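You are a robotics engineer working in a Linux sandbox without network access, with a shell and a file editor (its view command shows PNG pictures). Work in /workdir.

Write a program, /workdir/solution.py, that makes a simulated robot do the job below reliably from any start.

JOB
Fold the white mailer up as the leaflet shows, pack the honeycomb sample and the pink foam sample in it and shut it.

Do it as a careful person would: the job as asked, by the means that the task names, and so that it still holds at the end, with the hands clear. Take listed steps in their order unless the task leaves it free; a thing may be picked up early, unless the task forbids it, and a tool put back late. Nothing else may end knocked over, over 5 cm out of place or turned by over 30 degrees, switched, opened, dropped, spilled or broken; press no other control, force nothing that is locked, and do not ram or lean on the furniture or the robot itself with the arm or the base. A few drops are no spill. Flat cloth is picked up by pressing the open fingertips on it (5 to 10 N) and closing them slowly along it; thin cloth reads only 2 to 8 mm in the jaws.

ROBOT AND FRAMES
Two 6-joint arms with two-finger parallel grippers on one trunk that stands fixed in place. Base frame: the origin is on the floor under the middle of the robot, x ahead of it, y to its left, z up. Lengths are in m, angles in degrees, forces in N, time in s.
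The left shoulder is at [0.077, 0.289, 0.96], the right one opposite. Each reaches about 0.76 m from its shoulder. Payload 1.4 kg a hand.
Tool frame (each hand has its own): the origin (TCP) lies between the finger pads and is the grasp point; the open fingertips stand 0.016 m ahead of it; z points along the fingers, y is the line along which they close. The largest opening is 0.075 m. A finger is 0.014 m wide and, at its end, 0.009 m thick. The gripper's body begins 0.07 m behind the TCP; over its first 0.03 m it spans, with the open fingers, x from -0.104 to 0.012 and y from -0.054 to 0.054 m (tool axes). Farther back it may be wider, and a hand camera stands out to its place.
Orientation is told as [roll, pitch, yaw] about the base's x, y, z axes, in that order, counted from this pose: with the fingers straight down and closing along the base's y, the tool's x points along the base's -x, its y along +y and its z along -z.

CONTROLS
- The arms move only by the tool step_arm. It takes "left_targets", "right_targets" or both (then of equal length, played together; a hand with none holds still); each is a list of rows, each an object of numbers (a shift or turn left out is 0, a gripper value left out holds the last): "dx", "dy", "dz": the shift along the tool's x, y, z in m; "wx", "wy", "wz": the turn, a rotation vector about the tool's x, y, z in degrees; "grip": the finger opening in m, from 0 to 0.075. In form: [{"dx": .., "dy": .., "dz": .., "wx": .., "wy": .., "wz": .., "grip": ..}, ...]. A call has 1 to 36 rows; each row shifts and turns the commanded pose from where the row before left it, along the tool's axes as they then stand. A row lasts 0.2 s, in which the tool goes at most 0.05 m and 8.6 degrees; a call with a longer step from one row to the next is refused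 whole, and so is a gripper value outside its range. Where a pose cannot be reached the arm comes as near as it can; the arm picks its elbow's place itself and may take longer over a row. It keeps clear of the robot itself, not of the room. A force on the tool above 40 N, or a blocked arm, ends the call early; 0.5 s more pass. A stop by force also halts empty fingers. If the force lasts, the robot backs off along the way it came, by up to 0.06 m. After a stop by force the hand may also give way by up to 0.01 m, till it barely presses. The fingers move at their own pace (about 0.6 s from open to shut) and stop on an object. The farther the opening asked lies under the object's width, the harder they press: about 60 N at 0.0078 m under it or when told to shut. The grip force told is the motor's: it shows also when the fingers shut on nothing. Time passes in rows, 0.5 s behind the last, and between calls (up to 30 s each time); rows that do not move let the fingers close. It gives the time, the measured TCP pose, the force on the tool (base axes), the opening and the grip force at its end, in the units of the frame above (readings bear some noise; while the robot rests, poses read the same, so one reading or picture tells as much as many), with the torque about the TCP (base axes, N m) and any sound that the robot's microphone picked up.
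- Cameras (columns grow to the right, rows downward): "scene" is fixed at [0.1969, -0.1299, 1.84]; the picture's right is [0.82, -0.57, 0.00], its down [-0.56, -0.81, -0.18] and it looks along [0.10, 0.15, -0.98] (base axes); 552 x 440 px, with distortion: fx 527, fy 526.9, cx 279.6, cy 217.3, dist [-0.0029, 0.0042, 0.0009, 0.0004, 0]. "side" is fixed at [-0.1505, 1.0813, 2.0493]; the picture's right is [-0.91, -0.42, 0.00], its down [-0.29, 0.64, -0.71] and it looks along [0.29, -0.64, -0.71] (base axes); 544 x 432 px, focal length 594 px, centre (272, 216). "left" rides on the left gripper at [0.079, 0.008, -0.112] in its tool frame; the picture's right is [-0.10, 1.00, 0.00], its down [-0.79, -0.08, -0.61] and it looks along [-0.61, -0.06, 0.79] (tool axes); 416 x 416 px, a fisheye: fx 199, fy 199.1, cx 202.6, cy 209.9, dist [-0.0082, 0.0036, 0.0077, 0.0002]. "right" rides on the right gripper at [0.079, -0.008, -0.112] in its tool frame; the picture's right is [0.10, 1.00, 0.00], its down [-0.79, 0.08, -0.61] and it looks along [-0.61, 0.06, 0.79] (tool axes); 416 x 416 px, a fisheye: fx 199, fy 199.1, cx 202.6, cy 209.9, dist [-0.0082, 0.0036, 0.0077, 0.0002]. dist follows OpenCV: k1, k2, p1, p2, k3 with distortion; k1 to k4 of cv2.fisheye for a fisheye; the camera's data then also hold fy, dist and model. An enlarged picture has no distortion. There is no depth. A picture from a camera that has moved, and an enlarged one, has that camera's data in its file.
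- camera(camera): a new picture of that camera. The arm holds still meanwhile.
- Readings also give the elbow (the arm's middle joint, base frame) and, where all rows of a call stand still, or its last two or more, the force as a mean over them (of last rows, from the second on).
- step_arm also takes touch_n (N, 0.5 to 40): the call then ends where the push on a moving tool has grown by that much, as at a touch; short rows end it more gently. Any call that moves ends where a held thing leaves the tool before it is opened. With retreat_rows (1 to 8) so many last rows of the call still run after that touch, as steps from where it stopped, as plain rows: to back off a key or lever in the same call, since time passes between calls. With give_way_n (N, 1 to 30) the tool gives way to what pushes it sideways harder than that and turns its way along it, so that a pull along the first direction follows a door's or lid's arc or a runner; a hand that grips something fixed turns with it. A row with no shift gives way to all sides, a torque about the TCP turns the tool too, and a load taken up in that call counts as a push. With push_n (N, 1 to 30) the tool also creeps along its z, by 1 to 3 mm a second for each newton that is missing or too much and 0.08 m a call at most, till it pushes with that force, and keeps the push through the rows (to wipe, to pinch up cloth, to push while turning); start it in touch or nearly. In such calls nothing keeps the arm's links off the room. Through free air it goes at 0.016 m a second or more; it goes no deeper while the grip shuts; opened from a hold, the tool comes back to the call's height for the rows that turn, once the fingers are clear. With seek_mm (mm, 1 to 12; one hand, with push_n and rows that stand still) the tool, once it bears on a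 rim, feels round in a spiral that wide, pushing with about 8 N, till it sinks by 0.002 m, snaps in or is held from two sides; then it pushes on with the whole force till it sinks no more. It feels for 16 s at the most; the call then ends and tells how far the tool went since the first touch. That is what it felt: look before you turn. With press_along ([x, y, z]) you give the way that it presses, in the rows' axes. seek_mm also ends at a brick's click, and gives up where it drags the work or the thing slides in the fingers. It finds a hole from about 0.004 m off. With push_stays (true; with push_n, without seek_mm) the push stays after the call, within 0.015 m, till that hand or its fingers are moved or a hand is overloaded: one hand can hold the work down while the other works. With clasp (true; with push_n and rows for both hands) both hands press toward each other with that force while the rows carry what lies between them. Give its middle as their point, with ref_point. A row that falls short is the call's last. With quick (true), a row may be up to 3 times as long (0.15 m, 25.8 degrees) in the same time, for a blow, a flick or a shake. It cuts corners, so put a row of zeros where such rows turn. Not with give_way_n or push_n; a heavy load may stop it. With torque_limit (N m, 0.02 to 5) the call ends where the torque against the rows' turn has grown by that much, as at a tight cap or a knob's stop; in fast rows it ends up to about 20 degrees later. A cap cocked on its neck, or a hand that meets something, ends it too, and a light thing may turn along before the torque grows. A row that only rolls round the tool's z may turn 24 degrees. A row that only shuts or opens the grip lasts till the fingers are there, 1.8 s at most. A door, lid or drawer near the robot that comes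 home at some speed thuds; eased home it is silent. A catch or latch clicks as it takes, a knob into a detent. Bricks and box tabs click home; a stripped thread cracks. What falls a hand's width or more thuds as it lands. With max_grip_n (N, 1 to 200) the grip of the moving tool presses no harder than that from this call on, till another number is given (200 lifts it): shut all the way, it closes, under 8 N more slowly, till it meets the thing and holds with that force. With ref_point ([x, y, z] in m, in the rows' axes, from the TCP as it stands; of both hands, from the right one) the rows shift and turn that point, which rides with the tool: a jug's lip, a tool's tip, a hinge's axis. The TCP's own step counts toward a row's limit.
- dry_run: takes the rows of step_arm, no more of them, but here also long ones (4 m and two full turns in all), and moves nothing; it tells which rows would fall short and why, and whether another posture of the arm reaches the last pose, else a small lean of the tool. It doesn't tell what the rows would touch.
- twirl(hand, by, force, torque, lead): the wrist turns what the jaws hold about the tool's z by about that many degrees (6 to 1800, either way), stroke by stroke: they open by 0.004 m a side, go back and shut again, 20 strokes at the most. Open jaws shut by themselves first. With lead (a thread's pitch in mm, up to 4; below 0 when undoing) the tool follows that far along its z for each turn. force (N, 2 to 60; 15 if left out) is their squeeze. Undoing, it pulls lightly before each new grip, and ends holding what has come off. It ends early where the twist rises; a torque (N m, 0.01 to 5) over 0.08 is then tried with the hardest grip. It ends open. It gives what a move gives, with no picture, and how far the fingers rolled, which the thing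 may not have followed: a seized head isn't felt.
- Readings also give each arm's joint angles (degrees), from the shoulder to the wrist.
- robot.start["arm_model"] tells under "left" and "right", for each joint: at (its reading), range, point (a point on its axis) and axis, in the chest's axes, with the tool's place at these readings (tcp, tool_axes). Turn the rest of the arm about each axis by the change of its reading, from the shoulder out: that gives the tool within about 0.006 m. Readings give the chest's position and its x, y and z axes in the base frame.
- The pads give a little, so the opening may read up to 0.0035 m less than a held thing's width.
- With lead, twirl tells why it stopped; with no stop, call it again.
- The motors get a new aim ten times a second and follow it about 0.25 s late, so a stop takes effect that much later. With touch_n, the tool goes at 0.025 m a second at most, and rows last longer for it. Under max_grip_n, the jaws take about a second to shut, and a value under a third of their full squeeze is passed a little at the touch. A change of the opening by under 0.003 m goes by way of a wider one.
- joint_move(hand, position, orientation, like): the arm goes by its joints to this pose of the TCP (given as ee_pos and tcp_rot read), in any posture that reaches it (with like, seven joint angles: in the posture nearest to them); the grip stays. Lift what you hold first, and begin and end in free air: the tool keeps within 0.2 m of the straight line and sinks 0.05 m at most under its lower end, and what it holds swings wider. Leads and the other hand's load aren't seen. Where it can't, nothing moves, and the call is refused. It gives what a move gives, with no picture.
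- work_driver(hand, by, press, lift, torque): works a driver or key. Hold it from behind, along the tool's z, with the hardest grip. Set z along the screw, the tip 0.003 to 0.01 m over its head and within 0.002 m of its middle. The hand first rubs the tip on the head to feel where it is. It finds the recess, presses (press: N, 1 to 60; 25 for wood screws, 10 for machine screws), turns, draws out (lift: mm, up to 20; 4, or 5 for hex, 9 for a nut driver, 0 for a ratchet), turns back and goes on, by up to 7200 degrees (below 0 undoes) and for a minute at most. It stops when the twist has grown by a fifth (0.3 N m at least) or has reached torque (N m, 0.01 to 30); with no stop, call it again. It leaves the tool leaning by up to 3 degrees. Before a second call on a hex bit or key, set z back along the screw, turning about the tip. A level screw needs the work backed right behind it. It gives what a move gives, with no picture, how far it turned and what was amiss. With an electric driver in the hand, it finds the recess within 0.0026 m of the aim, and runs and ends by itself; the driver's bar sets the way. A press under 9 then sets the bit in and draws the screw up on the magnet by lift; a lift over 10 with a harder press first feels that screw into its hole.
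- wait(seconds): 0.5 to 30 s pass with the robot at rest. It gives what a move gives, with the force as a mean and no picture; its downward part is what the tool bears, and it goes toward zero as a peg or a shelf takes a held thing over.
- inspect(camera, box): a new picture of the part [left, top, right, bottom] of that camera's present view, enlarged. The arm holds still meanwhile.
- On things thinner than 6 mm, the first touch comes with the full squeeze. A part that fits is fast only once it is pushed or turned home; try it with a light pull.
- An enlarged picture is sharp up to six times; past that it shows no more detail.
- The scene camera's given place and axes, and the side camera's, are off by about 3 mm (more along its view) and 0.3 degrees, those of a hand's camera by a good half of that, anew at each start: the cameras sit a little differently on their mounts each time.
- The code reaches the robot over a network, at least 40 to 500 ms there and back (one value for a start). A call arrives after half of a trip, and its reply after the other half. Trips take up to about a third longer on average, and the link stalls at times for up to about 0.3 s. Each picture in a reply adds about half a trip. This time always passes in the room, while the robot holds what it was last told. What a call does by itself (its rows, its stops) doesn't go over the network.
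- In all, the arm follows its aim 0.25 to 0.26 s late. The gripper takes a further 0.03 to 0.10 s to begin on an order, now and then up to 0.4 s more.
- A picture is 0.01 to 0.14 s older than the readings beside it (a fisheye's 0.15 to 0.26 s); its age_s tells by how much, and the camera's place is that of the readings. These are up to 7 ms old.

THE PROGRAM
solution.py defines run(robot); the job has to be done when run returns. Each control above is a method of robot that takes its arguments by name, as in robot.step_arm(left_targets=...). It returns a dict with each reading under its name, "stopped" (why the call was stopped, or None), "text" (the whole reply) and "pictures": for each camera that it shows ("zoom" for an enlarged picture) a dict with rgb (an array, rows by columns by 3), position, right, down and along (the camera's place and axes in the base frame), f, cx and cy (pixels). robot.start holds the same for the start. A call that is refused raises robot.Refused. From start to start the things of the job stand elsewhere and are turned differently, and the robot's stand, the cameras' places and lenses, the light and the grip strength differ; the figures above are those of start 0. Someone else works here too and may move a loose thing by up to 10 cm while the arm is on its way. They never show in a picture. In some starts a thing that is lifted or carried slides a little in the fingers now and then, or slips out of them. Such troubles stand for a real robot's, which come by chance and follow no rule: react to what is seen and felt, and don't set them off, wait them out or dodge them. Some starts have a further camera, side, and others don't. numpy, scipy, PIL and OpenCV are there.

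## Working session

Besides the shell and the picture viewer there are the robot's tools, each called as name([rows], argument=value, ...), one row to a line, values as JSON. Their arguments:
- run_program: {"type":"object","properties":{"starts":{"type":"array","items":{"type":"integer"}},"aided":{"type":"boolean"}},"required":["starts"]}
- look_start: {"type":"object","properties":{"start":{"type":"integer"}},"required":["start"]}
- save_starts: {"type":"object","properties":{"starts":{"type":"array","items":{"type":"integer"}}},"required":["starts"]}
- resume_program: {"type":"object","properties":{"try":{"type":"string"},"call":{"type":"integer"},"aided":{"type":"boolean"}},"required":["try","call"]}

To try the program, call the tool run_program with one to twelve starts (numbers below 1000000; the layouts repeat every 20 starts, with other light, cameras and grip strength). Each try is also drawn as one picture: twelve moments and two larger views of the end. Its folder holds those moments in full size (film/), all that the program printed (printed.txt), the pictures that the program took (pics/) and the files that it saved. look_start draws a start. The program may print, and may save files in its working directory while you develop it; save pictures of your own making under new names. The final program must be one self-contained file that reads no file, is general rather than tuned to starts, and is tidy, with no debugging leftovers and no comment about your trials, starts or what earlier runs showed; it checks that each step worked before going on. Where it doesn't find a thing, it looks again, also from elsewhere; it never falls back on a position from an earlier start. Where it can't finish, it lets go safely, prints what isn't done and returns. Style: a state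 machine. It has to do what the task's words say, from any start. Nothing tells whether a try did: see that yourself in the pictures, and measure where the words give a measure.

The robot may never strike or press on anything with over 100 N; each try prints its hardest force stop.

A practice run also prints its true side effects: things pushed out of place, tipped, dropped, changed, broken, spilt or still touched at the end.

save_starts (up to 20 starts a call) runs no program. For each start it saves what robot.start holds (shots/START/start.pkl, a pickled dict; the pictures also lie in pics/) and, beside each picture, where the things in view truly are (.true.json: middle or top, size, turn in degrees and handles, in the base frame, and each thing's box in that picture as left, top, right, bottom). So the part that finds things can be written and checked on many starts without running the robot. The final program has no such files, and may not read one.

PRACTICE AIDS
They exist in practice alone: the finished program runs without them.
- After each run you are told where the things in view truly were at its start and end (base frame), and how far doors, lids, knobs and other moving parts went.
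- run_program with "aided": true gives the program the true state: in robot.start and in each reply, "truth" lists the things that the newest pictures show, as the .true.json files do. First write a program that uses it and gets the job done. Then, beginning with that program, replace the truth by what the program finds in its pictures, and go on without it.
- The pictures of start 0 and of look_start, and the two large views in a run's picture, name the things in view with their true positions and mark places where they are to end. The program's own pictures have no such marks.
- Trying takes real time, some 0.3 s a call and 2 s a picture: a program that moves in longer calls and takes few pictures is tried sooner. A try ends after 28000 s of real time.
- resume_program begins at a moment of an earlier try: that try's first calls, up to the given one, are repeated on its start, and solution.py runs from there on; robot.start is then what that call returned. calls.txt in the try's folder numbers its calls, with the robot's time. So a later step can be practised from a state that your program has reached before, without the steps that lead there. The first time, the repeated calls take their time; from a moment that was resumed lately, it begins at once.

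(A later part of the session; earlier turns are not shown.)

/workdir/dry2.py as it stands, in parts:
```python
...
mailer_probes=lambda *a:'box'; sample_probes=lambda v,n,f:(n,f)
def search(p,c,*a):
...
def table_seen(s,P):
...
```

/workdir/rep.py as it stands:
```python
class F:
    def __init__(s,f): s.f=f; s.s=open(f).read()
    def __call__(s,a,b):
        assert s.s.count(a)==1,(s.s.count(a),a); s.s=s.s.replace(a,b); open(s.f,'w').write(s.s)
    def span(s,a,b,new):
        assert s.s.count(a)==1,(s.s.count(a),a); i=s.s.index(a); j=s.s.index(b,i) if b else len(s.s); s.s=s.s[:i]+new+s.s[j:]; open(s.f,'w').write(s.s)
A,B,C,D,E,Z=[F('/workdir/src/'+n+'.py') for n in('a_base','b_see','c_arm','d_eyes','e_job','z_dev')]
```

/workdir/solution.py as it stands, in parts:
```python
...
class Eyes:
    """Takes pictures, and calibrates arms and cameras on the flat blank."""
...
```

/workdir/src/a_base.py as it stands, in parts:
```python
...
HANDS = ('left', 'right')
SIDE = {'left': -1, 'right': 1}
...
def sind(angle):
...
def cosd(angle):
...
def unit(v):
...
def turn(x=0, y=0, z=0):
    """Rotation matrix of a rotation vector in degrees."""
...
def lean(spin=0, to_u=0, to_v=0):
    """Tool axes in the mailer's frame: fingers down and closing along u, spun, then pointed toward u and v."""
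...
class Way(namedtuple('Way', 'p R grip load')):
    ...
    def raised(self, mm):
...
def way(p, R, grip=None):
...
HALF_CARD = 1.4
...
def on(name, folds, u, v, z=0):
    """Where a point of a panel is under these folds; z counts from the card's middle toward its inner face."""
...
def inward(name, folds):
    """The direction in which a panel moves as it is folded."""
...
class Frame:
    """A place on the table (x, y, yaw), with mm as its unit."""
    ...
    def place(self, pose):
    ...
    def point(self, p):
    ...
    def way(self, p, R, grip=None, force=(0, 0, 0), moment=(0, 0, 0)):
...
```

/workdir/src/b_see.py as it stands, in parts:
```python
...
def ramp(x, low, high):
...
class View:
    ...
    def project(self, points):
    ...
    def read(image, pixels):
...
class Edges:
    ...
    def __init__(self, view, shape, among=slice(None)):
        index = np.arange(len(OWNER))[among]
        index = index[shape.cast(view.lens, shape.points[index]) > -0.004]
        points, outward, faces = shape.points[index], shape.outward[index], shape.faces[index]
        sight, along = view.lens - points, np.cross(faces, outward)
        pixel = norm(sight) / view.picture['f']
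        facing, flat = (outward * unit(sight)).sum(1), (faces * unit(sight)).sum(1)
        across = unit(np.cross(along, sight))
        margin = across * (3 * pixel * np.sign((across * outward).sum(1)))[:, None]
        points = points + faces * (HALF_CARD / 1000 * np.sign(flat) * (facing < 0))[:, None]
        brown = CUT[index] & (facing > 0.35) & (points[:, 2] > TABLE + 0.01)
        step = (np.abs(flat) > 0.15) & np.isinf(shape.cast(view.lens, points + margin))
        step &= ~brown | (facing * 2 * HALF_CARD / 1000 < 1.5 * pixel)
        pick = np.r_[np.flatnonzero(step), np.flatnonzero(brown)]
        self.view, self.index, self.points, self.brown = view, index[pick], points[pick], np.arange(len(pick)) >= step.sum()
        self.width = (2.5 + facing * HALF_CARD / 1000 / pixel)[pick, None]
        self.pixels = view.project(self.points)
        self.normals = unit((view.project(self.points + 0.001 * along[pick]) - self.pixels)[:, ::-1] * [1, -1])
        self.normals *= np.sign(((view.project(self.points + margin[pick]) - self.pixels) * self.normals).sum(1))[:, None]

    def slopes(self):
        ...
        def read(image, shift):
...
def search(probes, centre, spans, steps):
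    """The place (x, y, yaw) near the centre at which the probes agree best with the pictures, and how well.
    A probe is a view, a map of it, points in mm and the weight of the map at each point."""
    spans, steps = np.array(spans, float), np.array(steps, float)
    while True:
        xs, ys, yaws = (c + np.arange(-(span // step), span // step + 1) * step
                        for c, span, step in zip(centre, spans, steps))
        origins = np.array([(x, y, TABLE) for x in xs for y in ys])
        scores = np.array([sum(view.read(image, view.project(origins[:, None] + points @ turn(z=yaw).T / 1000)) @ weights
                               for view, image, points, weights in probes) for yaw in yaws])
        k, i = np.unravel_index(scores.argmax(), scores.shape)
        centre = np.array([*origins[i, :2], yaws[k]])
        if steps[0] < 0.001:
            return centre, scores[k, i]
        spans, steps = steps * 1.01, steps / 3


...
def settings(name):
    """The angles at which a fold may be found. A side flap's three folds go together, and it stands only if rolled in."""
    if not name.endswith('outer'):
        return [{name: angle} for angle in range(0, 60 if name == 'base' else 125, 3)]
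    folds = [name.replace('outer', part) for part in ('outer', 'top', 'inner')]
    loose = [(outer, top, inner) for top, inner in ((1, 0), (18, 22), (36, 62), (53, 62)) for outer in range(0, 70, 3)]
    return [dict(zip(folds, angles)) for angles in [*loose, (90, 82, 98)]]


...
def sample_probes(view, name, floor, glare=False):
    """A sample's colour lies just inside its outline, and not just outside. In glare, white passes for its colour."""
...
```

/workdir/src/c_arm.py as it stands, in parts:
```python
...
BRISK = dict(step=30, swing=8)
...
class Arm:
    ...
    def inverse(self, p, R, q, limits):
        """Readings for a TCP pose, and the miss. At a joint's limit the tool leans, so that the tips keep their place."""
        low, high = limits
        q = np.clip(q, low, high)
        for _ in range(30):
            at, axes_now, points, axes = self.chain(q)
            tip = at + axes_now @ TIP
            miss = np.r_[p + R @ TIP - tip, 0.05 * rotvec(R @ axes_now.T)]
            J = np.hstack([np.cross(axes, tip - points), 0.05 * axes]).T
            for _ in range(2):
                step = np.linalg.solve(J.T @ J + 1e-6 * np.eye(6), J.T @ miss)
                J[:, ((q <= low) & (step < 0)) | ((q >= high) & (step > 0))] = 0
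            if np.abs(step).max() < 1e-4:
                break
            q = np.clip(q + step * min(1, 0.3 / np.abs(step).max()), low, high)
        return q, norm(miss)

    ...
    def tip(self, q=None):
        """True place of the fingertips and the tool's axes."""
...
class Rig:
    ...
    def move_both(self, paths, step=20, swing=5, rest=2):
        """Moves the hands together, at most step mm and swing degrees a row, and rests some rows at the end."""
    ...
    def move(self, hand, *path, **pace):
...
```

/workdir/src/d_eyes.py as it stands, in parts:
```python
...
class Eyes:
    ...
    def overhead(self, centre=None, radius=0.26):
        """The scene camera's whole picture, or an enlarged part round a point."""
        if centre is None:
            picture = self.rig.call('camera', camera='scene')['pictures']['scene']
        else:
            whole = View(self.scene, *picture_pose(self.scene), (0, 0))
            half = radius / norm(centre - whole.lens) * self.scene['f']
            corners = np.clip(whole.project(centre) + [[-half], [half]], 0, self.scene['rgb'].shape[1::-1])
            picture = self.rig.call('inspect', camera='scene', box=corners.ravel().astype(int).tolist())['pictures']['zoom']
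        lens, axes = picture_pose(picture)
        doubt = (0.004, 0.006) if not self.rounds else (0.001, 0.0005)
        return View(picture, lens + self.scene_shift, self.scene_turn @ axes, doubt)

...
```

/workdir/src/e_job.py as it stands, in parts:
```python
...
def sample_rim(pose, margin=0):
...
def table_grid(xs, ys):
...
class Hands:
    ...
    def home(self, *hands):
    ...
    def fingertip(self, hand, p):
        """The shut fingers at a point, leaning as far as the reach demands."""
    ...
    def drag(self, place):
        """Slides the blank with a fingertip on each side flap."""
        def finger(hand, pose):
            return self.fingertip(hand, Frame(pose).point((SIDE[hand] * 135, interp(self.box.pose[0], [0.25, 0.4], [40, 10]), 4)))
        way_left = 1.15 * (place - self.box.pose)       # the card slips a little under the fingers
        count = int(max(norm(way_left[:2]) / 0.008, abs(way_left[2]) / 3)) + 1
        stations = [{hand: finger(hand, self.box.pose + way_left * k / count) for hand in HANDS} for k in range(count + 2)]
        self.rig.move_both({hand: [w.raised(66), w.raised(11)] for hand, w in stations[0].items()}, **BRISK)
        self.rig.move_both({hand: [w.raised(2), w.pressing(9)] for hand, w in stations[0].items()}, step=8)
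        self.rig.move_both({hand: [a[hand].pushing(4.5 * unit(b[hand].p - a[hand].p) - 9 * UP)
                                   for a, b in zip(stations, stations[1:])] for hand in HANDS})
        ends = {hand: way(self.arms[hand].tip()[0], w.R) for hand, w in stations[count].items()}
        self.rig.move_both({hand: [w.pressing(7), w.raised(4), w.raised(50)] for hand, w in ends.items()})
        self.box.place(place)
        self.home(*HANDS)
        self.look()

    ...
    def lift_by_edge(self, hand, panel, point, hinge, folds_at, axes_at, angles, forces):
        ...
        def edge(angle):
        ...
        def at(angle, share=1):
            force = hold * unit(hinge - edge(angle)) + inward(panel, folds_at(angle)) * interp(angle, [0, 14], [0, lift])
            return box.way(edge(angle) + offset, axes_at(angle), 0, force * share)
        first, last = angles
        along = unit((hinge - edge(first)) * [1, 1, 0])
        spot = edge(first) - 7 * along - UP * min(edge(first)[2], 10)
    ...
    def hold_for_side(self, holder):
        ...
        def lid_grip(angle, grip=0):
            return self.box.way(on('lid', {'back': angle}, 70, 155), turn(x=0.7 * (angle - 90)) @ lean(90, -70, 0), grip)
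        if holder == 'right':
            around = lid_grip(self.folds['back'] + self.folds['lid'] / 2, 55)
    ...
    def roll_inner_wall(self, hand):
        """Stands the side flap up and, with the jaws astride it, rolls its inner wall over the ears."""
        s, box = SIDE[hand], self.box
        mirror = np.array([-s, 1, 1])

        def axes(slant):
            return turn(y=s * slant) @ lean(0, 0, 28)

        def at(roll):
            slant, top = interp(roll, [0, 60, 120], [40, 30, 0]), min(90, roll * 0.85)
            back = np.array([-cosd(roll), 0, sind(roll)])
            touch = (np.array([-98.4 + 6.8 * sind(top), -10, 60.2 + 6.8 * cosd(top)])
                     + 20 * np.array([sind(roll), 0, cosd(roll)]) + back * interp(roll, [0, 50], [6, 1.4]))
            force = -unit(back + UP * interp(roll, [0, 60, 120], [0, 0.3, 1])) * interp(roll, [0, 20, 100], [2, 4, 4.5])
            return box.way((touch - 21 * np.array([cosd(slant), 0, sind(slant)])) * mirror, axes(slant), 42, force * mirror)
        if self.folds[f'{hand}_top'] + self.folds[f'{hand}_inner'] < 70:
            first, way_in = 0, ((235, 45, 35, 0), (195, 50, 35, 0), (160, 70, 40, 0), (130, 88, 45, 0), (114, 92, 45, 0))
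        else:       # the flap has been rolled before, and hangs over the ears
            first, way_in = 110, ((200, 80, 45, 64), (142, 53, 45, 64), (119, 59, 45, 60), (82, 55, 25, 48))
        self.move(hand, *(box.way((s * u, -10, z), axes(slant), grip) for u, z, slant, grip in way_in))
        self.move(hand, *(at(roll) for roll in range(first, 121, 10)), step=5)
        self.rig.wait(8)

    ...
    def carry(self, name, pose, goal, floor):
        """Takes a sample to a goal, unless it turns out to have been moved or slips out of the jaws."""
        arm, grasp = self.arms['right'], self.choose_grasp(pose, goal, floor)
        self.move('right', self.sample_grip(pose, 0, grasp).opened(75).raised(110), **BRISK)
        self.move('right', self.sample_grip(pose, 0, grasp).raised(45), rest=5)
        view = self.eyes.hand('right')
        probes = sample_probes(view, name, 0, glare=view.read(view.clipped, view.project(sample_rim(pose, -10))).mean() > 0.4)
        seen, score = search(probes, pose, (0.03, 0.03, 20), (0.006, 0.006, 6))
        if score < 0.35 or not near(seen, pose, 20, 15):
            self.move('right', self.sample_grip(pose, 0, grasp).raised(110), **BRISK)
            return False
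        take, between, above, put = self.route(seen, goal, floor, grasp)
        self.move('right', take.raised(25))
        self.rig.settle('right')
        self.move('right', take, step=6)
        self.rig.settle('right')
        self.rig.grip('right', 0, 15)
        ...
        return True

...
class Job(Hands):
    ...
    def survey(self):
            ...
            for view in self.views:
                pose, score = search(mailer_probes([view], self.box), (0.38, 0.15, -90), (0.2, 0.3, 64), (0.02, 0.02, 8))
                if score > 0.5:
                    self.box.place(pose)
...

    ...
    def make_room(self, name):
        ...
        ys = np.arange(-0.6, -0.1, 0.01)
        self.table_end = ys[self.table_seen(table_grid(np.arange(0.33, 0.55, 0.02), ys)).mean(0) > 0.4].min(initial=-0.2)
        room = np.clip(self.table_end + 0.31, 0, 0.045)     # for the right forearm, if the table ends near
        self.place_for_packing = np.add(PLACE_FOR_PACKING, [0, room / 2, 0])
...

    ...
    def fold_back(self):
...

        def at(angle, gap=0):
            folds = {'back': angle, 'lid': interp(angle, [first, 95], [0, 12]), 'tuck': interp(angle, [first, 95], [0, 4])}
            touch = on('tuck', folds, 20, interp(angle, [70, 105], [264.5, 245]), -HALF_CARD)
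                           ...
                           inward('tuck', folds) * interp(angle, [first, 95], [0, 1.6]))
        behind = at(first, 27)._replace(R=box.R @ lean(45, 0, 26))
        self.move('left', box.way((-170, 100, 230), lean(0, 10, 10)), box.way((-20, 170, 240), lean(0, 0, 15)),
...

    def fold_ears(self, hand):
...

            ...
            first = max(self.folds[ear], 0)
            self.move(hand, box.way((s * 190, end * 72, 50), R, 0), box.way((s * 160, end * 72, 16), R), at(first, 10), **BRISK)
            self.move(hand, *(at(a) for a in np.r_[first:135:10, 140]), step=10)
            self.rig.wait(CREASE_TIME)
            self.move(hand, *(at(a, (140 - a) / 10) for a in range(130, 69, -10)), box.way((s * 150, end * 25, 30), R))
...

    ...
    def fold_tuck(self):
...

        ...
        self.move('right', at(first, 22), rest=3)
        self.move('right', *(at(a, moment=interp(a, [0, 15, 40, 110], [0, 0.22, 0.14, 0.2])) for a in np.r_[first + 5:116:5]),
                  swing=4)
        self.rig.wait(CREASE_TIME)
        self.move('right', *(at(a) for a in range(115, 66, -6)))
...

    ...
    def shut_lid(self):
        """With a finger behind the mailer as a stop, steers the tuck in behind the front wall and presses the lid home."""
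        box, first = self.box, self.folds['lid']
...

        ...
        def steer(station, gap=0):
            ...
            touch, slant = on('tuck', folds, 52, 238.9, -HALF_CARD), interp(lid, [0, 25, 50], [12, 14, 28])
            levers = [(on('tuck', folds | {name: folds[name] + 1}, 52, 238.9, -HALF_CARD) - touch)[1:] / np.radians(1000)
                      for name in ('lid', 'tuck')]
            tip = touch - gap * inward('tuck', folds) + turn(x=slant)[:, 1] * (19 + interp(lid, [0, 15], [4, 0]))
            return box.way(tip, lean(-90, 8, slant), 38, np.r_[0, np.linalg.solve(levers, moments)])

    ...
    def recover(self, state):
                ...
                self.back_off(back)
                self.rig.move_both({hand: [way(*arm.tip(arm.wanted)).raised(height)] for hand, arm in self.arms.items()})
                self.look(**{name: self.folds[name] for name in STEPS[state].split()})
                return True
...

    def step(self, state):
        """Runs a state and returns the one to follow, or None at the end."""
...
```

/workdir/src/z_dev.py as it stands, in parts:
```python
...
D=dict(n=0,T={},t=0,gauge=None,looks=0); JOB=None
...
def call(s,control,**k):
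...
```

```bash
cd /workdir && cp -r src src_072 && cat > /tmp/p.py <<'EOF'
from rep import *
B("""        self.view, self.index, self.points, self.brown = view, index[pick], points[pick], np.arange(len(pick)) >= step.sum()
""","""        self.view, self.index, self.points = view, index[pick], points[pick]
        self.brown = np.arange(len(pick)) >= step.sum()
""")
B("""        self.normals *= np.sign(((view.project(self.points + margin[pick]) - self.pixels) * self.normals).sum(1))[:, None]
""","""        beyond = view.project(self.points + margin[pick]) - self.pixels
        self.normals *= np.sign((beyond * self.normals).sum(1))[:, None]
""")
B("""        scores = np.array([sum(view.read(image, view.project(origins[:, None] + points @ turn(z=yaw).T / 1000)) @ weights
                               for view, image, points, weights in probes) for yaw in yaws])
""","""        scores = np.array([sum(view.read(image, view.project(origins[:, None] + spots @ turn(z=yaw).T / 1000)) @ weights
                               for view, image, spots, weights in probes) for yaw in yaws])
""")
B('''"""The angles at which a fold may be found. A side flap's three folds go together, and it stands only if rolled in."""''',
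  '''"""The angles that a fold may have. A side flap's three folds go together, and it stands only if rolled in."""''')
C('''"""Readings for a TCP pose, and the miss. At a joint's limit the tool leans, so that the tips keep their place."""''',
  '''"""Readings for a TCP pose, and the miss. At a joint's limit the tool leans, and the tips keep their place."""''')
D("""            picture = self.rig.call('inspect', camera='scene', box=corners.ravel().astype(int).tolist())['pictures']['zoom']
""","""            part = corners.ravel().astype(int).tolist()
            picture = self.rig.call('inspect', camera='scene', box=part)['pictures']['zoom']
""")
E("""            return self.fingertip(hand, Frame(pose).point((SIDE[hand] * 135, interp(self.box.pose[0], [0.25, 0.4], [40, 10]), 4)))
""","""            spot = SIDE[hand] * 135, interp(self.box.pose[0], [0.25, 0.4], [40, 10]), 4
            return self.fingertip(hand, Frame(pose).point(spot))
""")
E("""        stations = [{hand: finger(hand, self.box.pose + way_left * k / count) for hand in HANDS} for k in range(count + 2)]
""","""        poses = [self.box.pose + way_left * k / count for k in range(count + 2)]
        stations = [{hand: finger(hand, pose) for hand in HANDS} for pose in poses]
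""")
E("""            force = hold * unit(hinge - edge(angle)) + inward(panel, folds_at(angle)) * interp(angle, [0, 14], [0, lift])
            return box.way(edge(angle) + offset, axes_at(angle), 0, force * share)
""","""            force = hold * unit(hinge - edge(angle))
            force += inward(panel, folds_at(angle)) * interp(angle, [0, 14], [0, lift])
            return box.way(edge(angle) + offset, axes_at(angle), 0, force * share)
""")
E("""            return self.box.way(on('lid', {'back': angle}, 70, 155), turn(x=0.7 * (angle - 90)) @ lean(90, -70, 0), grip)
""","""            R = turn(x=0.7 * (angle - 90)) @ lean(90, -70, 0)
            return self.box.way(on('lid', {'back': angle}, 70, 155), R, grip)
""")
E("""            return box.way((touch - 21 * np.array([cosd(slant), 0, sind(slant)])) * mirror, axes(slant), 42, force * mirror)
""","""            tip = touch - 21 * np.array([cosd(slant), 0, sind(slant)])
            return box.way(tip * mirror, axes(slant), 42, force * mirror)
""")
E("""            first, way_in = 0, ((235, 45, 35, 0), (195, 50, 35, 0), (160, 70, 40, 0), (130, 88, 45, 0), (114, 92, 45, 0))
        else:       # the flap has been rolled before, and hangs over the ears
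            first, way_in = 110, ((200, 80, 45, 64), (142, 53, 45, 64), (119, 59, 45, 60), (82, 55, 25, 48))
""","""            first = 0
            way_in = (235, 45, 35, 0), (195, 50, 35, 0), (160, 70, 40, 0), (130, 88, 45, 0), (114, 92, 45, 0)
        else:       # the flap has been rolled before, and hangs over the ears
            first = 110
            way_in = (200, 80, 45, 64), (142, 53, 45, 64), (119, 59, 45, 60), (82, 55, 25, 48)
""")
E("""        probes = sample_probes(view, name, 0, glare=view.read(view.clipped, view.project(sample_rim(pose, -10))).mean() > 0.4)
        seen, score = search(probes, pose, (0.03, 0.03, 20), (0.006, 0.006, 6))
""","""        glare = view.read(view.clipped, view.project(sample_rim(pose, -10))).mean() > 0.4
        seen, score = search(sample_probes(view, name, 0, glare), pose, (0.03, 0.03, 20), (0.006, 0.006, 6))
""")
E("""                pose, score = search(mailer_probes([view], self.box), (0.38, 0.15, -90), (0.2, 0.3, 64), (0.02, 0.02, 8))
""","""                probes = mailer_probes([view], self.box)
                pose, score = search(probes, (0.38, 0.15, -90), (0.2, 0.3, 64), (0.02, 0.02, 8))
""")
E("""        self.table_end = ys[self.table_seen(table_grid(np.arange(0.33, 0.55, 0.02), ys)).mean(0) > 0.4].min(initial=-0.2)
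""","""        table = self.table_seen(table_grid(np.arange(0.33, 0.55, 0.02), ys))
        self.table_end = ys[table.mean(0) > 0.4].min(initial=-0.2)
""")
E.span("""            folds = {'back': angle, 'lid': interp(angle, [first, 95], [0, 12]), 'tuck'""","""        behind = at(first, 27)""",
"""            share = ramp(angle, first, 95)
            folds = {'back': angle, 'lid': 12 * share, 'tuck': 4 * share}
            touch = on('tuck', folds, 20, interp(angle, [70, 105], [264.5, 245]), -HALF_CARD)
            aside = interp(angle, [30, 70, 100, 140], [3, 7, 7, 3]) + gap
            above = interp(angle, [70, 90, 110, 140], [-16, -6, 0, 1])
            R = lean(interp(angle, [50, 90], [45, 0]), 0, interp(angle, [50, 90], [20, 0]))
            return box.way(touch + (0, aside, above), R, 0, 1.6 * share * inward('tuck', folds))
""")
E("""            self.move(hand, box.way((s * 190, end * 72, 50), R, 0), box.way((s * 160, end * 72, 16), R), at(first, 10), **BRISK)
""","""            self.move(hand, box.way((s * 190, end * 72, 50), R, 0), box.way((s * 160, end * 72, 16), R),
                      at(first, 10), **BRISK)
""")
E("""        self.move('right', *(at(a, moment=interp(a, [0, 15, 40, 110], [0, 0.22, 0.14, 0.2])) for a in np.r_[first + 5:116:5]),
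                  swing=4)
""","""        self.move('right', *(at(a, moment=interp(a, [0, 15, 40, 110], [0, 0.22, 0.14, 0.2]))
                             for a in np.r_[first + 5:116:5]), swing=4)
""")
E('''"""With a finger behind the mailer as a stop, steers the tuck in behind the front wall and presses the lid home."""''',
  '''"""Sets a finger behind the mailer as a stop, steers the tuck inside the front wall and presses the lid home."""''')
E("""            levers = [(on('tuck', folds | {name: folds[name] + 1}, 52, 238.9, -HALF_CARD) - touch)[1:] / np.radians(1000)
                      for name in ('lid', 'tuck')]
""","""            nudged = [on('tuck', folds | {name: folds[name] + 1}, 52, 238.9, -HALF_CARD) for name in ('lid', 'tuck')]
            levers = (nudged - touch)[:, 1:] / np.radians(1000)
""")
E("""                self.rig.move_both({hand: [way(*arm.tip(arm.wanted)).raised(height)] for hand, arm in self.arms.items()})
""","""                places = {hand: [way(*arm.tip(arm.wanted)).raised(height)] for hand, arm in self.arms.items()}
                self.rig.move_both(places)
""")
EOF
PYTHONPATH=. python /tmp/p.py; for f in src/[a-e]_*.py; do awk -v f=$f 'length>120{print f":"NR": "length": "$0}' $f; done; cat src/z_dev.py; cat dry2.py
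```

```text
# ================= DEV ONLY =================
import pickle,sys,traceback,time
np.set_printoptions(precision=1,suppress=True,linewidth=200)
TXT=open('log.txt','w'); USE_TRUTH=False; STOP=None; START=None; ERRSTOP=False; PICS=True; SEE=False; SNAP=()
def say(*a): print(*a,file=TXT,flush=True)
D=dict(n=0,T={},t=0,gauge=None,looks=0); JOB=None
def short(k):
    w=k.replace('white mailer ','').split()
    if w[0] in SIDE: return w[0]+'_'+('_'.join(w[1:]) if w[-1]=='ear' else w[-1] if w[-1] in('top','wing') else w[1])
    return w[0]
def tiny(k): return ''.join(x[0] for x in k.split('_')).upper() if '_' in k else k[:2]
def tfolds(): return {short(k):t['now'] for k,t in D['T'].items() if 'now' in t}|{'base':D['T']['white mailer']['tilt']}
def tpose(raw=False):
    m=D['T']['white mailer']; x0=np.r_[m['centre'][:2],m['yaw']]; A=tfolds(); O=[(on('base',A,0,0)[:2]/1000,m['centre'][:2])]
    for k,t in D['fresh'].items():
        n=short(k)
        if 'pivot' in t and n.split('_')[-1] not in('ear','wing'): O.append((on(n,A,*PANELS[n].pivot)[:2]/1000,t['pivot'][:2]))
    x=least_squares(lambda x:np.r_[np.concatenate([turn(z=x[2])[:2,:2]@p+x[:2]-q for p,q in O]),(x[2]-x0[2])*.001],x0).x
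    return x if raw else gauged(x)
def gauged(x):
    if D['gauge'] is None: return x
    a,b=D['gauge']; return np.r_[b[:2]+turn(z=b[2]-a[2])[:2,:2]@(x-a)[:2],x[2]+b[2]-a[2]]
def take(r):
    if r.get('truth'):
        D['fresh']={t['name']:t for t in r['truth']}; D['T'].update(D['fresh'])
    D['t']=r.get('time',D['t'])
_call=Rig.call
def call(s,control,**k):
    r=_call(s,control,**k); D['n']+=1; take(r); D['last']=r
    t=[l for l in r['text'].split('\n') if not l.startswith(('left_','right_','chest','time','left joints','right joints','stops so far'))]
    if t and (control not in('camera','inspect','joint_move','wait') or r.get('stopped')): say('   !',D['n'],str(t)[:150])
    return r
Rig.call=call
def fstr(F): return ' '.join(f'{tiny(k)}={a:.0f}' for k,a in F.items() if abs(a)>1.5)
def st(tag,*hands):
    b=JOB.box; out=[]
    for h in hands:
        a=JOB.arms[h]; p,R=a.tip(); pw,Rw=a.tip(a.wanted)
        out.append(f'{h[0]}{b.local(p).round().astype(int)} e{((p-pw)@b.R*1000).round().astype(int)} r{np.degrees(norm(rotvec(R@Rw.T))):.0f} f{norm(a.load[:3]):.0f} g{a.opening:.1f}/{D["last"].get(h+"_gripper_force",0):.0f}')
    if D['T']: x=tpose(); out+=[fstr(tfolds()),f'| {b.local(np.r_[x[:2],TABLE])[:2]} {x[2]-b.pose[2]:.1f}']
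    say(D['n'],tag,*[' '.join(o.split()).replace('[ ','[') for o in out])
def where():
    f=sys._getframe(2)
    while f.f_code.co_name in('move','move_both','mb'): f=f.f_back
    return f.f_code.co_name[:12]
_mb=Rig.move_both
def mb(s,paths,**k):
    try: _mb(s,paths,**k)
    finally: st(where(),*paths)
    if where() in SNAP: s.call('camera',camera='left'); s.call('camera',camera='right'); JOB.eyes.overhead(JOB.box.point((0,0,50)),.2)
Rig.move_both=mb
_wait=Rig.wait
def wait(s,t):
    _wait(s,t)
    if t>2: st('waited')
Rig.wait=wait
_cal=Eyes.calibrate
def cal(s,blank,sg):
    p=blank.pose.copy(); t0=time.process_time(); ok=_cal(s,blank,sg); say('cal',ok,len(sg),(blank.pose-p)*[1e3,1e3,1],f'{time.process_time()-t0:.0f}s',*[np.degrees(a.errors[:6]) for a in s.rig.arms.values()])
    if ok and D['T']: D['gauge']=tpose(True),blank.pose.copy()
    return ok
Eyes.calibrate=cal
_fit=fit
def fit(v,m,d,**k):
    r=_fit(v,m,d,**k)
    if not d.any(): say('   fit',round(r[1][0]))
    return r
_search=search
def search(*a):
    p,sc=_search(*a); tr=[(k[:4],(gauged(np.r_[t['centre'][:2],t['yaw']])-p)*[1e3,1e3,1],t['centre'][2],t['tilt']) for k,t in D['T'].items() if k.endswith('sample')]
    say('   search',p.round(3).tolist(),round(sc,2),*(min(tr,key=lambda t:norm(t[1][:2])) if tr else ())); return p,sc
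_measure=Eyes.measure
def measure(s,box,unsure):
    D['looks']+=1; prior=box.pose.copy(),box.folds|unsure; former=dict(box.folds); seen=[]
    if USE_TRUTH and not SEE:
        if PICS: seen=[s.hand(h) for h in HANDS]+[s.overhead(box.point((0,40,50)))]
    else:
        h,o=s.hand,s.overhead
        s.hand=lambda *a:keep(seen,h(*a)); s.overhead=lambda *a:keep(seen,o(*a))
        try: _measure(s,box,unsure)
        finally: del s.hand,s.overhead
    tr=(tpose(),tfolds(),[short(k) for k in D['fresh']]) if D['T'] else None
    if tr and (SEE or not USE_TRUTH): say('  ERR',(box.pose-tr[0])*[1e3,1e3,1],fstr({k:(box.folds[k]-a)*(abs(box.folds[k]-a)>3) for k,a in tr[1].items()}))
    pickle.dump(dict(state=D['state'],where=sys._getframe(2).f_code.co_name,prior=prior,former=former,unsure=list(unsure),truth=tr,grips=[a.opening for a in s.rig.arms.values()],tips=[a.tip() for a in s.rig.arms.values()],
        views=[(v.picture|{'rgb':cv2.imencode('.png',v.picture['rgb'])[1]},*getattr(v,'first',(v.lens,v.axes)),v.doubt[::3]) for v in seen]),open(f'look{D["n"]:04d}.pkl','wb'))
    if USE_TRUTH: box.place(tr[0]); box.folds.update(tr[1])
    say(D['n'],'LOOK',(box.pose*[1e3,1e3,1]),fstr(box.folds))
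_track=track
def track(*a):
    q=_track(*a); say('   track',a[3],round(q,2)); return q
def keep(L,v): v.first=v.lens,v.axes; L.append(v); return v
Eyes.measure=measure
def pack_state(state):
    j=JOB; return pickle.dumps(dict(state=state,visits=j.visits,D={k:v for k,v in D.items() if k!='last'},arms={h:a.__dict__ for h,a in j.arms.items()},clicks=j.rig.clicks,box=(j.box.pose,j.folds),
        eyes={k:v for k,v in j.eyes.__dict__.items() if k!='rig'}|{'scene':j.eyes.scene|{'rgb':np.zeros(j.eyes.scene['rgb'].shape[:2]+(0,),np.uint8)}},job={k:v for k,v in j.__dict__.items() if k not in('rig','arms','move','eyes','box','folds','views')}))
def unpack_state(robot):
    d=pickle.loads(STATE); j=Job.__new__(Job); j.__dict__.update(d['job']); j.rig=Rig.__new__(Rig); j.rig.robot=robot; j.rig.clicks=d['clicks']; j.arms=j.rig.arms={}
    for h in HANDS: a=j.arms[h]=Arm.__new__(Arm); a.__dict__.update(d['arms'][h])
    j.move=j.rig.move; j.eyes=Eyes.__new__(Eyes); j.eyes.__dict__.update(d['eyes'],rig=j.rig); j.eyes.scene['rgb']=np.zeros(j.eyes.scene['rgb'].shape[:2]+(3,),np.uint8); j.box=Mailer(*d['box']); j.folds=j.box.folds; D.update(d['D'])
    j.visits=d['visits']; j.views=[]; j.expected={}
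    return j,d['state']
class Halt(Exception): pass
_rec=Job.recover
def rec(s,state):
    say('TROUBLE',sys.exc_info()[1])
    if ERRSTOP: raise Halt()
    return _rec(s,state)
Job.recover=rec
def run(robot):
    global JOB
    if STATE: JOB,state=unpack_state(robot); state=START or state; JOB.rig.resend()
    else: JOB,state=Job(robot),'survey'
    job=JOB; take(robot.start); D['last']=robot.start; n=-9; D['n']+=0
    try:
        while state and job.visits[state]<MOST_VISITS and not(STOP and state.startswith(STOP)):
            D['state']=state
            if D['n']>n+2: open(f'{D["n"]}_{state.replace(" ","_")}.ck','wb').write(pack_state(state))
            n=D['n']; say('=====',D['n'],state,f't={D["t"]:.0f}')
            state=job.step(state)
        if state: open(f'{D["n"]}_end.ck','wb').write(pack_state(state))
    except Halt: pass
    except Exception: say(traceback.format_exc()); print(traceback.format_exc()[-600:])
    print('END',state,{k:v for k,v in job.visits.items() if v>2})
"""offline kinematic run of the job: dry2.py START [first-state]"""
import build,pickle,json,glob,sys,geo,os
exec(build.source())
np.set_printoptions(precision=1,suppress=True,linewidth=200)
i=int(sys.argv[1]); T={}
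for f in glob.glob(f'shots/{i}/pics/*.true.json'):
    for x in json.load(open(f))['things']: T[x['name']]=x
tr=lambda n:np.r_[T[n]['centre'][:2],T[n]['yaw']]
SM={'honeycomb':tr('honeycomb sample'),'foam':tr('pink foam sample')}
class R_:
    start=pickle.load(open(f'shots/{i}/start.pkl','rb')); Refused=KeyError
class K:
    def __init__(s,a): s.a=a
    def fk(s,q,full):
        p,R,pts,axs=s.a.chain(q); return p,R,np.vstack([np.cross(axs,p-pts).T,axs.T]),pts
G={'PANELS':{k:(0,0,0,p.outline) for k,p in PANELS.items()},'frame':panel_frame}
Rig.call=lambda s,*a,**k:None
_solve=Arm.solve; MISS=[0]
def solve(s,*a):
    q,m=_solve(s,*a)
    if sys._getframe(1).f_code.co_name=='move_both': MISS[0]=max(MISS[0],m)
    return q,m
Arm.solve=solve
_aim=Arm.aim
def aim(s,q,l): p=_aim(s,q,l); return p+(q,s.sent)
Arm.aim=aim
def send(s,plan,rest):
    worst={}; bt=(999,); qs={h:[] for h in plan[0]}
    for n,row in enumerate(plan):
        for h,(p,g) in row.items():
            a=s.arms[h]; a.q=p[2]; qs[h].append(np.degrees(a.q))
            if g is not None: a.opening=max(g,2.8)
        if n%2 and n<len(plan)-1: continue
        parts={h:geo.armpts(K(a),a.q,a.opening/1000) for h,a in s.arms.items()}
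        for h,(p,g) in row.items():
            a=s.arms[h]; C={('CMD'+k,'slab'):np.maximum(P[:,0]-.169,P[:,2]-.845).min()*1000 for k,P in geo.armpts(K(a),p[3],a.opening/1000).items()}
            C.update(geo.clear(G,parts[h],job.box.origin,job.box.R,job.folds))
            for (k,pn),d in C.items():
                if k in('f','shank') and pn!='slab' and (a.load.any() or not os.environ.get('F')): continue
                if d<(0 if k in('f','shank') else 7): key=f'{h[0]}.{k}/{pn}'; worst[key]=min(worst.get(key,(99,)),(round(d),n))
        if os.environ.get('RACK') and 'right' in row:
            for k,P in parts['right'].items():
                d=np.hypot(np.maximum(.35-P[:,0],0),np.maximum(P[:,1]+.28,0)); i_=d.argmin()
                if d[i_]<float(os.environ['RACK'])/1e3: key=f'RACK.{k}'; worst[key]=min(worst.get(key,(99,)),(round(d[i_]*1e3),str((P[i_]*1e3).round().astype(int))))
        bt=min(bt,geo.between(parts['left'],parts['right'])+(n,))
    lim=any(np.abs(np.array(q)[:,3]).max()>82 or np.abs(np.array(q)[:,5]).max()>110 or np.abs(np.array(q)[:,4]-90).max()>82 or np.array(q)[:,2].min()<45 or np.array(q)[:,2].max()>170 for q in qs.values())
    f=sys._getframe(1)
    while f.f_code.co_name in('move','move_both'): f=f.f_back
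    if worst or lim or bt[0]<35 or MISS[0]>1e-3: print(' ',f.f_code.co_name,f.f_lineno,f'/{len(plan)}',{h[0]:' '.join(f'{a:.0f}..{b:.0f}' for a,b in zip(np.min(q,0)[2:],np.max(q,0)[2:])) for h,q in qs.items()} if lim else '',' '.join(f'{k}={d}@{n}' for k,(d,n) in worst.items()),bt if bt[0]<35 else '',f'MISS {MISS[0]*1e3:.0f}' if MISS[0]>1e-3 else '')
    MISS[0]=0
Rig.resend=lambda s:None; Rig.send=send; Rig.settle=lambda *a:None
def grip(s,h,mm,n=200): s.arms[h].opening=mm or 54
Rig.grip=grip
Eyes.misplacement=lambda *a:np.zeros(3); Eyes.hand=Eyes.overhead=lambda *a:None; Eyes.sight=lambda *a:1; Eyes.calibrate=lambda *a:True; Eyes.align_scene=lambda *a:None; Eyes.measure=lambda s,b,e:b.folds.update(e)
mailer_probes=lambda *a:'box'; sample_probes=lambda v,n,f:(n,f)
def search(p,c,*a):
    if p=='box': return tr('white mailer'),1
    return SM[p[0]],1*(not p[1] or norm(SM[p[0]][:2]-c[:2])<.02)
def table_seen(s,P):
    ok=(P[...,1]>tr('white mailer')[1]-.55)&(P[...,0]>.2)
    for p in SM.values(): ok&=~(np.abs(Frame(p).local(P)[...,:2])<SAMPLE_HALF+5).all(-1)
    return ok
Hands.table_seen=table_seen
_carry=Hands.carry
def carry(s,n,p,g,f): print('   carry',n,p*[1e3,1e3,1],g*[1e3,1e3,1],s.choose_grasp(p,g,f)); _carry(s,n,p,g,f); SM[n]=g; return True
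Hands.carry=carry
Hands.meet_edge=lambda s,h,spot,*a:(s.move(h,spot.raised(50),spot),spot.p)[1]
_latch=Hands.latch
def latch(s,h,q):
    _latch(s,h,q); s.rig.clicks=int(not os.environ.get("NOCLICK") or q[0]>8.2)
Hands.latch=latch
if os.environ.get('PC'): PLACE_FOR_CLOSING=eval(os.environ['PC'])
if os.environ.get('PP'): PLACE_FOR_PACKING=eval(os.environ['PP'])
job=Job(R_()); state='survey'; last=None; XW=os.environ.get('XW'); job.eyes.rounds=[1]
def rec(s,st): raise
Job.recover=rec
while state and not(len(sys.argv)>2 and state.startswith(sys.argv[2])):
    if os.environ.get('SKIP') and state in('lift_back','calibrate fine'): state='pack honeycomb'; job.box.place(PLACE_FOR_PACKING); job.folds.update({k:90 for k in PANELS if '_' in k and 'wing' not in k},front=85,back=87); job.home(*HANDS)
    if state!=last and len(sys.argv)<3: print(state)
    if XW and state.startswith('calibrate'): job.place_for_walls[0]=float(XW)
    if state=='fold_side left' and state!=last: job.folds['back']=66
    if state!=last and os.environ.get('BENT') and state.startswith('fold_side'): h=state.split()[1]; job.folds.update({h+'_outer':52,h+'_top':36,h+'_inner':71})
    if state!=last and os.environ.get('LID') and state=='shut_lid': job.folds.update(lid=float(os.environ['LID']),tuck=59 if float(os.environ['LID'])<68 else 110)
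    last=state; state=job.step(state)
```

```bash
cd /workdir && python - <<'EOF'
s=open('dry2.py').read()
s=s.replace("Eyes.hand=Eyes.overhead=lambda *a:None;","Eyes.hand=Eyes.overhead=lambda *a:type('V',(),dict(read=lambda *a:np.zeros(1),project=lambda *a:0,clipped=0))();").replace("sample_probes=lambda v,n,f:(n,f)","sample_probes=lambda v,n,f,g=0:(n,f)")
open('dry2.py','w').write(s)
EOF
OMP_NUM_THREADS=1 python dry2.py 3 2>&1 | cut -c1-150 | tail -32; LID=78 SKIP=1 OMP_NUM_THREADS=1 python dry2.py 3 2>&1 | cut -c1-150 | tail -8; python build.py; wc solution.py; python -c "import ast;ast.parse(open('solution.py').read())"
```

```text
  press 1030 /5  r.body/right_inner=4@0  
  let_go 1130 /2  l.body/front=0@0 l.cam/front=-1@0 l.cam/left_front_ear=-1@0  
  let_go 1131 /3  l.cam/front=0@0 l.cam/left_front_ear=-1@0  
  unpress 1033 /6  r.body/right_inner=4@0  
fold_back
  fold_back 1507 /18 {'l': '40..107 50..82 67..98 -24..61'}   
fold_ears left
  fold_ears 1539 /15  l.body/left_wing=7@14  
fold_ears right
  fold_ears 1539 /15  r.body/right_wing=6@14  
fold_side left
fold_side right
pack honeycomb
   carry honeycomb [ 266. -246.   96.] [385.  100.4 -85. ] (0, 30)
  carry 1285 /12 {'r': '108..132 61..70 93..118 34..115'}   
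  carry 1286 /4 {'r': '134..139 44..57 118..118 115..115'}   
  carry 1294 /1 {'r': '141..141 38..38 118..118 115..115'}   
  carry 1296 /5 {'r': '141..142 31..37 118..118 115..115'}   
  carry 1301 /3 {'r': '140..141 34..41 118..118 115..115'}   
  carry 1301 /24 {'r': '128..140 12..40 90..120 -0..111'}   
  carry 1301 /15  r.wrist/tuck=5@14  
check_packed honeycomb
pack foam
   carry foam [ 395. -238. -124.] [385.  100.4 -85. ] (0, 30)
check_packed foam
fold_tuck
fold_wing right
  follow 810 /3  r.body/right_wing=5@2  
  fold_wing 1657 /1  r.body/right_wing=5@0  
  fold_wing 1659 /19  r.body/right_wing=5@0  
fold_wing left
shut_lid
check_packed foam
fold_tuck
fold_wing right
  follow 810 /3  r.body/right_wing=5@2  
  fold_wing 1657 /1  r.body/right_wing=5@0  
  fold_wing 1659 /19  r.body/right_wing=5@0  
fold_wing left
shut_lid
 1779 10674 89863 solution.py
```

run_program(starts=[200,201,202,203,204,205,206,207,208,209,210,211])

```text
start 200: the program ran to its end; ended at 1455 s after 621 calls; force stops 0; side effects: none; picture: runs/073_start200/film.png
truly, at the start (base frame, m): white mailer middle [0.282, 0.13, 0.741], turned -78.0 degrees; honeycomb sample middle [0.476, -0.117, 0.749], turned -173.0 degrees; white mailer inside top [0.286, 0.131, 0.743], turned -78.0 degrees; pink foam sample middle [0.349, -0.199, 0.748], turned -133.0 degrees; white mailer back wall middle [0.361, 0.147, 0.741], turned to -0.0 degrees (shut 90.0, open 0.0); white mailer left back ear middle [0.336, 0.261, 0.741], turned to 0.0 degrees (shut 90.0, open 0.0); white mailer lid middle [0.439, 0.163, 0.741], turned to -0.0 degrees (shut 90.0, open 0.0); white mailer left lid wing middle [0.417, 0.269, 0.741], turned to 0.0 degrees (shut 90.0, open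 0.0); white mailer left outer wall middle [0.256, 0.255, 0.741], turned to -0.0 degrees (shut 90.0, open 0.0); white mailer right back ear middle [0.383, 0.031, 0.741], turned to 0.0 degrees (shut 90.0, open 0.0); white mailer left wall top middle [0.249, 0.288, 0.741], turned to -0.0 degrees (shut 90.0, open 0.0); white mailer tuck flap middle [0.513, 0.178, 0.741], turned to -0.0 degrees (shut 90.0, open 0.0); white mailer right lid wing middle [0.461, 0.056, 0.741], turned to 0.0 degrees (shut 90.0, open 0.0); white mailer front wall middle [0.203, 0.114, 0.741], turned to 0.0 degrees (shut 90.0, open 0.0); white mailer right outer wall middle [0.308, 0.005, 0.741], turned to -0.0 degrees (shut 90.0, open 0.0); white mailer left inner wall middle [0.242, 0.319, 0.741], turned to -0.0 degrees (shut 90.0, open 0.0)
truly, at the end (base frame, m): white mailer middle [0.384, 0.117, 0.741], turned -86.0 degrees; white mailer inside top [0.388, 0.117, 0.743], turned -86.0 degrees; pink foam sample middle [0.388, 0.12, 0.769], turned -85.0 degrees; white mailer right wall top middle [0.39, 0.022, 0.801], turned to 81.7 degrees (shut 90.0, open 0.0); white mailer left wall top middle [0.378, 0.212, 0.801], turned to 81.1 degrees (shut 90.0, open 0.0); white mailer right outer wall middle [0.39, 0.018, 0.771], turned to 89.6 degrees (shut 90.0, open 0.0); white mailer left outer wall middle [0.378, 0.215, 0.771], turned to 89.6 degrees (shut 90.0, open 0.0); white mailer right front ear middle [0.361, 0.02, 0.77], turned to 89.4 degrees (shut 90.0, open 0.0); white mailer right inner wall middle [0.39, 0.026, 0.773], turned to 97.5 degrees (shut 90.0, open 0.0); white mailer left inner wall middle [0.379, 0.208, 0.773], turned to 98.1 degrees (shut 90.0, open 0.0); white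 mailer right back ear middle [0.419, 0.024, 0.769], turned to 89.5 degrees (shut 90.0, open 0.0); white mailer right lid wing middle [0.391, 0.032, 0.777], turned to 95.9 degrees (shut 90.0, open 0.0); white mailer left back ear middle [0.407, 0.214, 0.769], turned to 89.5 degrees (shut 90.0, open 0.0); white mailer left lid wing middle [0.381, 0.202, 0.777], turned to 95.6 degrees (shut 90.0, open 0.0); white mailer lid middle [0.385, 0.117, 0.798], turned to 92.0 degrees (shut 90.0, open 0.0); white mailer tuck flap middle [0.336, 0.114, 0.77], turned to 87.5 degrees (shut 90.0, open 0.0)
truly, parts that move: white mailer back wall turns from 90 (shut) to 0 (open) degrees: -0 at the start, -0 to 138.2 on the way, 90.7 at the end; white mailer left back ear turns from 90 (shut) to 0 (open) degrees: 0 at the start, -7.1 to 136 on the way, 89.5 at the end; white mailer lid turns from 90 (shut) to 0 (open) degrees: -0 at the start, -2.4 to 92 on the way, 92 at the end; white mailer left lid wing turns from 90 (shut) to 0 (open) degrees: 0 at the start, -0.3 to 160.1 on the way, 95.6 at the end; white mailer left outer wall turns from 90 (shut) to 0 (open) degrees: -0 at the start, -0 to 90.4 on the way, 89.6 at the end; white mailer right back ear turns from 90 (shut) to 0 (open) degrees: 0 at the start, -5.2 to 142 on the way, 89.5 at the end; white mailer left wall top turns from 90 (shut) to 0 (open) degrees: -0 at the start, -0 to 99.5 on the way, 81.1 at the end; white mailer tuck flap turns from 90 (shut) to 0 (open) degrees: -0 at the start, -0 to 124.6 on the way, 87.5 at the end
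The mailer is folded, packed and shut.

start 201: the program ran to its end; ended at 1377 s after 621 calls; force stops 0; side effects: none; picture: runs/073_start201/film.png
truly, at the start (base frame, m): white mailer middle [0.375, 0.073, 0.741], turned -99.0 degrees; honeycomb sample middle [0.36, -0.284, 0.749], turned 16.0 degrees; white mailer inside top [0.379, 0.072, 0.743], turned -99.0 degrees; pink foam sample middle [0.5, -0.159, 0.748], turned -178.0 degrees; white mailer front wall middle [0.295, 0.086, 0.741], turned to 0.0 degrees (shut 90.0, open 0.0); white mailer left front ear middle [0.314, 0.201, 0.741], turned to -0.0 degrees (shut 90.0, open 0.0); white mailer right front ear middle [0.278, -0.031, 0.741], turned to -0.0 degrees (shut 90.0, open 0.0); white mailer right inner wall middle [0.345, -0.118, 0.741], turned to -0.0 degrees (shut 90.0, open 0.0); white mailer back wall middle [0.455, 0.06, 0.741], turned to -0.0 degrees (shut 90.0, open 0.0); white mailer left outer wall middle [0.395, 0.199, 0.741], turned to -0.0 degrees (shut 90.0, open 0.0); white mailer right outer wall middle [0.355, -0.054, 0.741], turned to -0.0 degrees (shut 90.0, open 0.0); white mailer right wall top middle [0.35, -0.086, 0.741], turned to -0.0 degrees (shut 90.0, open 0.0); white mailer left wall top middle [0.4, 0.232, 0.741], turned to -0.0 degrees (shut 90.0, open 0.0); white mailer left back ear middle [0.472, 0.176, 0.741], turned to 0.0 degrees (shut 90.0, open 0.0); white mailer right back ear middle [0.435, -0.056, 0.741], turned to 0.0 degrees (shut 90.0, open 0.0); white mailer left inner wall middle [0.405, 0.263, 0.741], turned to -0.0 degrees (shut 90.0, open 0.0)
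truly, at the end (base frame, m): white mailer middle [0.387, 0.114, 0.741], turned -85.0 degrees; honeycomb sample middle [0.39, 0.117, 0.752], turned 96.0 degrees; white mailer inside top [0.391, 0.115, 0.743], turned -85.0 degrees; pink foam sample middle [0.392, 0.122, 0.769], turned -83.0 degrees; white mailer left wall top middle [0.379, 0.209, 0.801], turned to 81.0 degrees (shut 90.0, open 0.0); white mailer right wall top middle [0.394, 0.02, 0.801], turned to 81.6 degrees (shut 90.0, open 0.0); white mailer left outer wall middle [0.379, 0.213, 0.771], turned to 89.6 degrees (shut 90.0, open 0.0); white mailer right outer wall middle [0.395, 0.016, 0.771], turned to 89.6 degrees (shut 90.0, open 0.0); white mailer left front ear middle [0.35, 0.207, 0.77], turned to 89.4 degrees (shut 90.0, open 0.0); white mailer left inner wall middle [0.38, 0.206, 0.773], turned to 98.2 degrees (shut 90.0, open 0.0); white mailer right front ear middle [0.365, 0.017, 0.77], turned to 89.4 degrees (shut 90.0, open 0.0); white mailer right inner wall middle [0.394, 0.023, 0.773], turned to 97.6 degrees (shut 90.0, open 0.0); white mailer left lid wing middle [0.382, 0.199, 0.777], turned to 95.0 degrees (shut 90.0, open 0.0); white mailer left back ear middle [0.408, 0.212, 0.769], turned to 89.5 degrees (shut 90.0, open 0.0); white mailer right lid wing middle [0.395, 0.03, 0.777], turned to 94.5 degrees (shut 90.0, open 0.0); white mailer right back ear middle [0.423, 0.022, 0.769], turned to 89.5 degrees (shut 90.0, open 0.0)
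truly, parts that move: white mailer front wall turns from 90 (shut) to 0 (open) degrees: 0 at the start, 0 to 144.2 on the way, 89.1 at the end; white mailer left front ear turns from 90 (shut) to 0 (open) degrees: -0 at the start, -17.3 to 144.2 on the way, 89.4 at the end; white mailer right front ear turns from 90 (shut) to 0 (open) degrees: -0 at the start, -17.3 to 143 on the way, 89.4 at the end; white mailer right inner wall turns from 90 (shut) to 0 (open) degrees: -0 at the start, -0 to 110.9 on the way, 97.6 at the end; white mailer back wall turns from 90 (shut) to 0 (open) degrees: -0 at the start, -0 to 138.3 on the way, 90.9 at the end; white mailer left outer wall turns from 90 (shut) to 0 (open) degrees: -0 at the start, -0 to 90.4 on the way, 89.6 at the end; white mailer right outer wall turns from 90 (shut) to 0 (open) degrees: -0 at the start, -0.1 to 90.4 on the way, 89.6 at the end; white mailer right wall top turns from 90 (shut) to 0 (open) degrees: -0 at the start, -0 to 98.3 on the way, 81.6 at the end
The mailer is folded, packed and shut.

start 202: the program ran to its end; ended at 1402 s after 629 calls; force stops 0; side effects: none; picture: runs/073_start202/film.png
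truly, at the start (base frame, m): white mailer middle [0.472, 0.02, 0.741], turned -71.0 degrees; honeycomb sample middle [0.426, -0.273, 0.749], turned -38.0 degrees; white mailer inside top [0.475, 0.022, 0.743], turned -71.0 degrees; pink foam sample middle [0.578, -0.295, 0.748], turned -157.0 degrees; white mailer left inner wall middle [0.408, 0.202, 0.741], turned to -0.0 degrees (shut 90.0, open 0.0); white mailer left wall top middle [0.418, 0.172, 0.741], turned to -0.0 degrees (shut 90.0, open 0.0); white mailer left outer wall middle [0.429, 0.141, 0.741], turned to -0.0 degrees (shut 90.0, open 0.0); white mailer left back ear middle [0.508, 0.158, 0.741], turned to 0.0 degrees (shut 90.0, open 0.0); white mailer left front ear middle [0.358, 0.105, 0.741], turned to -0.0 degrees (shut 90.0, open 0.0); white mailer left lid wing middle [0.587, 0.176, 0.741], turned to 0.0 degrees (shut 90.0, open 0.0)
truly, at the end (base frame, m): white mailer middle [0.39, 0.113, 0.741], turned -85.0 degrees; honeycomb sample middle [0.39, 0.119, 0.752], turned 96.0 degrees; white mailer inside top [0.394, 0.114, 0.743], turned -85.0 degrees; pink foam sample middle [0.392, 0.121, 0.769], turned -85.0 degrees; white mailer left wall top middle [0.382, 0.208, 0.801], turned to 80.7 degrees (shut 90.0, open 0.0); white mailer right wall top middle [0.398, 0.018, 0.801], turned to 81.7 degrees (shut 90.0, open 0.0); white mailer left outer wall middle [0.382, 0.211, 0.771], turned to 89.6 degrees (shut 90.0, open 0.0); white mailer right outer wall middle [0.398, 0.015, 0.771], turned to 89.6 degrees (shut 90.0, open 0.0); white mailer right front ear middle [0.369, 0.016, 0.77], turned to 89.4 degrees (shut 90.0, open 0.0); white mailer left inner wall middle [0.383,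 0.204, 0.773], turned to 98.5 degrees (shut 90.0, open 0.0); white mailer left front ear middle [0.353, 0.206, 0.77], turned to 89.4 degrees (shut 90.0, open 0.0); white mailer right inner wall middle [0.398, 0.022, 0.773], turned to 97.5 degrees (shut 90.0, open 0.0); white mailer left lid wing middle [0.385, 0.198, 0.777], turned to 95.3 degrees (shut 90.0, open 0.0); white mailer left back ear middle [0.411, 0.21, 0.769], turned to 89.5 degrees (shut 90.0, open 0.0); white mailer right lid wing middle [0.399, 0.029, 0.777], turned to 95.4 degrees (shut 90.0, open 0.0); white mailer right back ear middle [0.427, 0.021, 0.769], turned to 89.5 degrees (shut 90.0, open 0.0)
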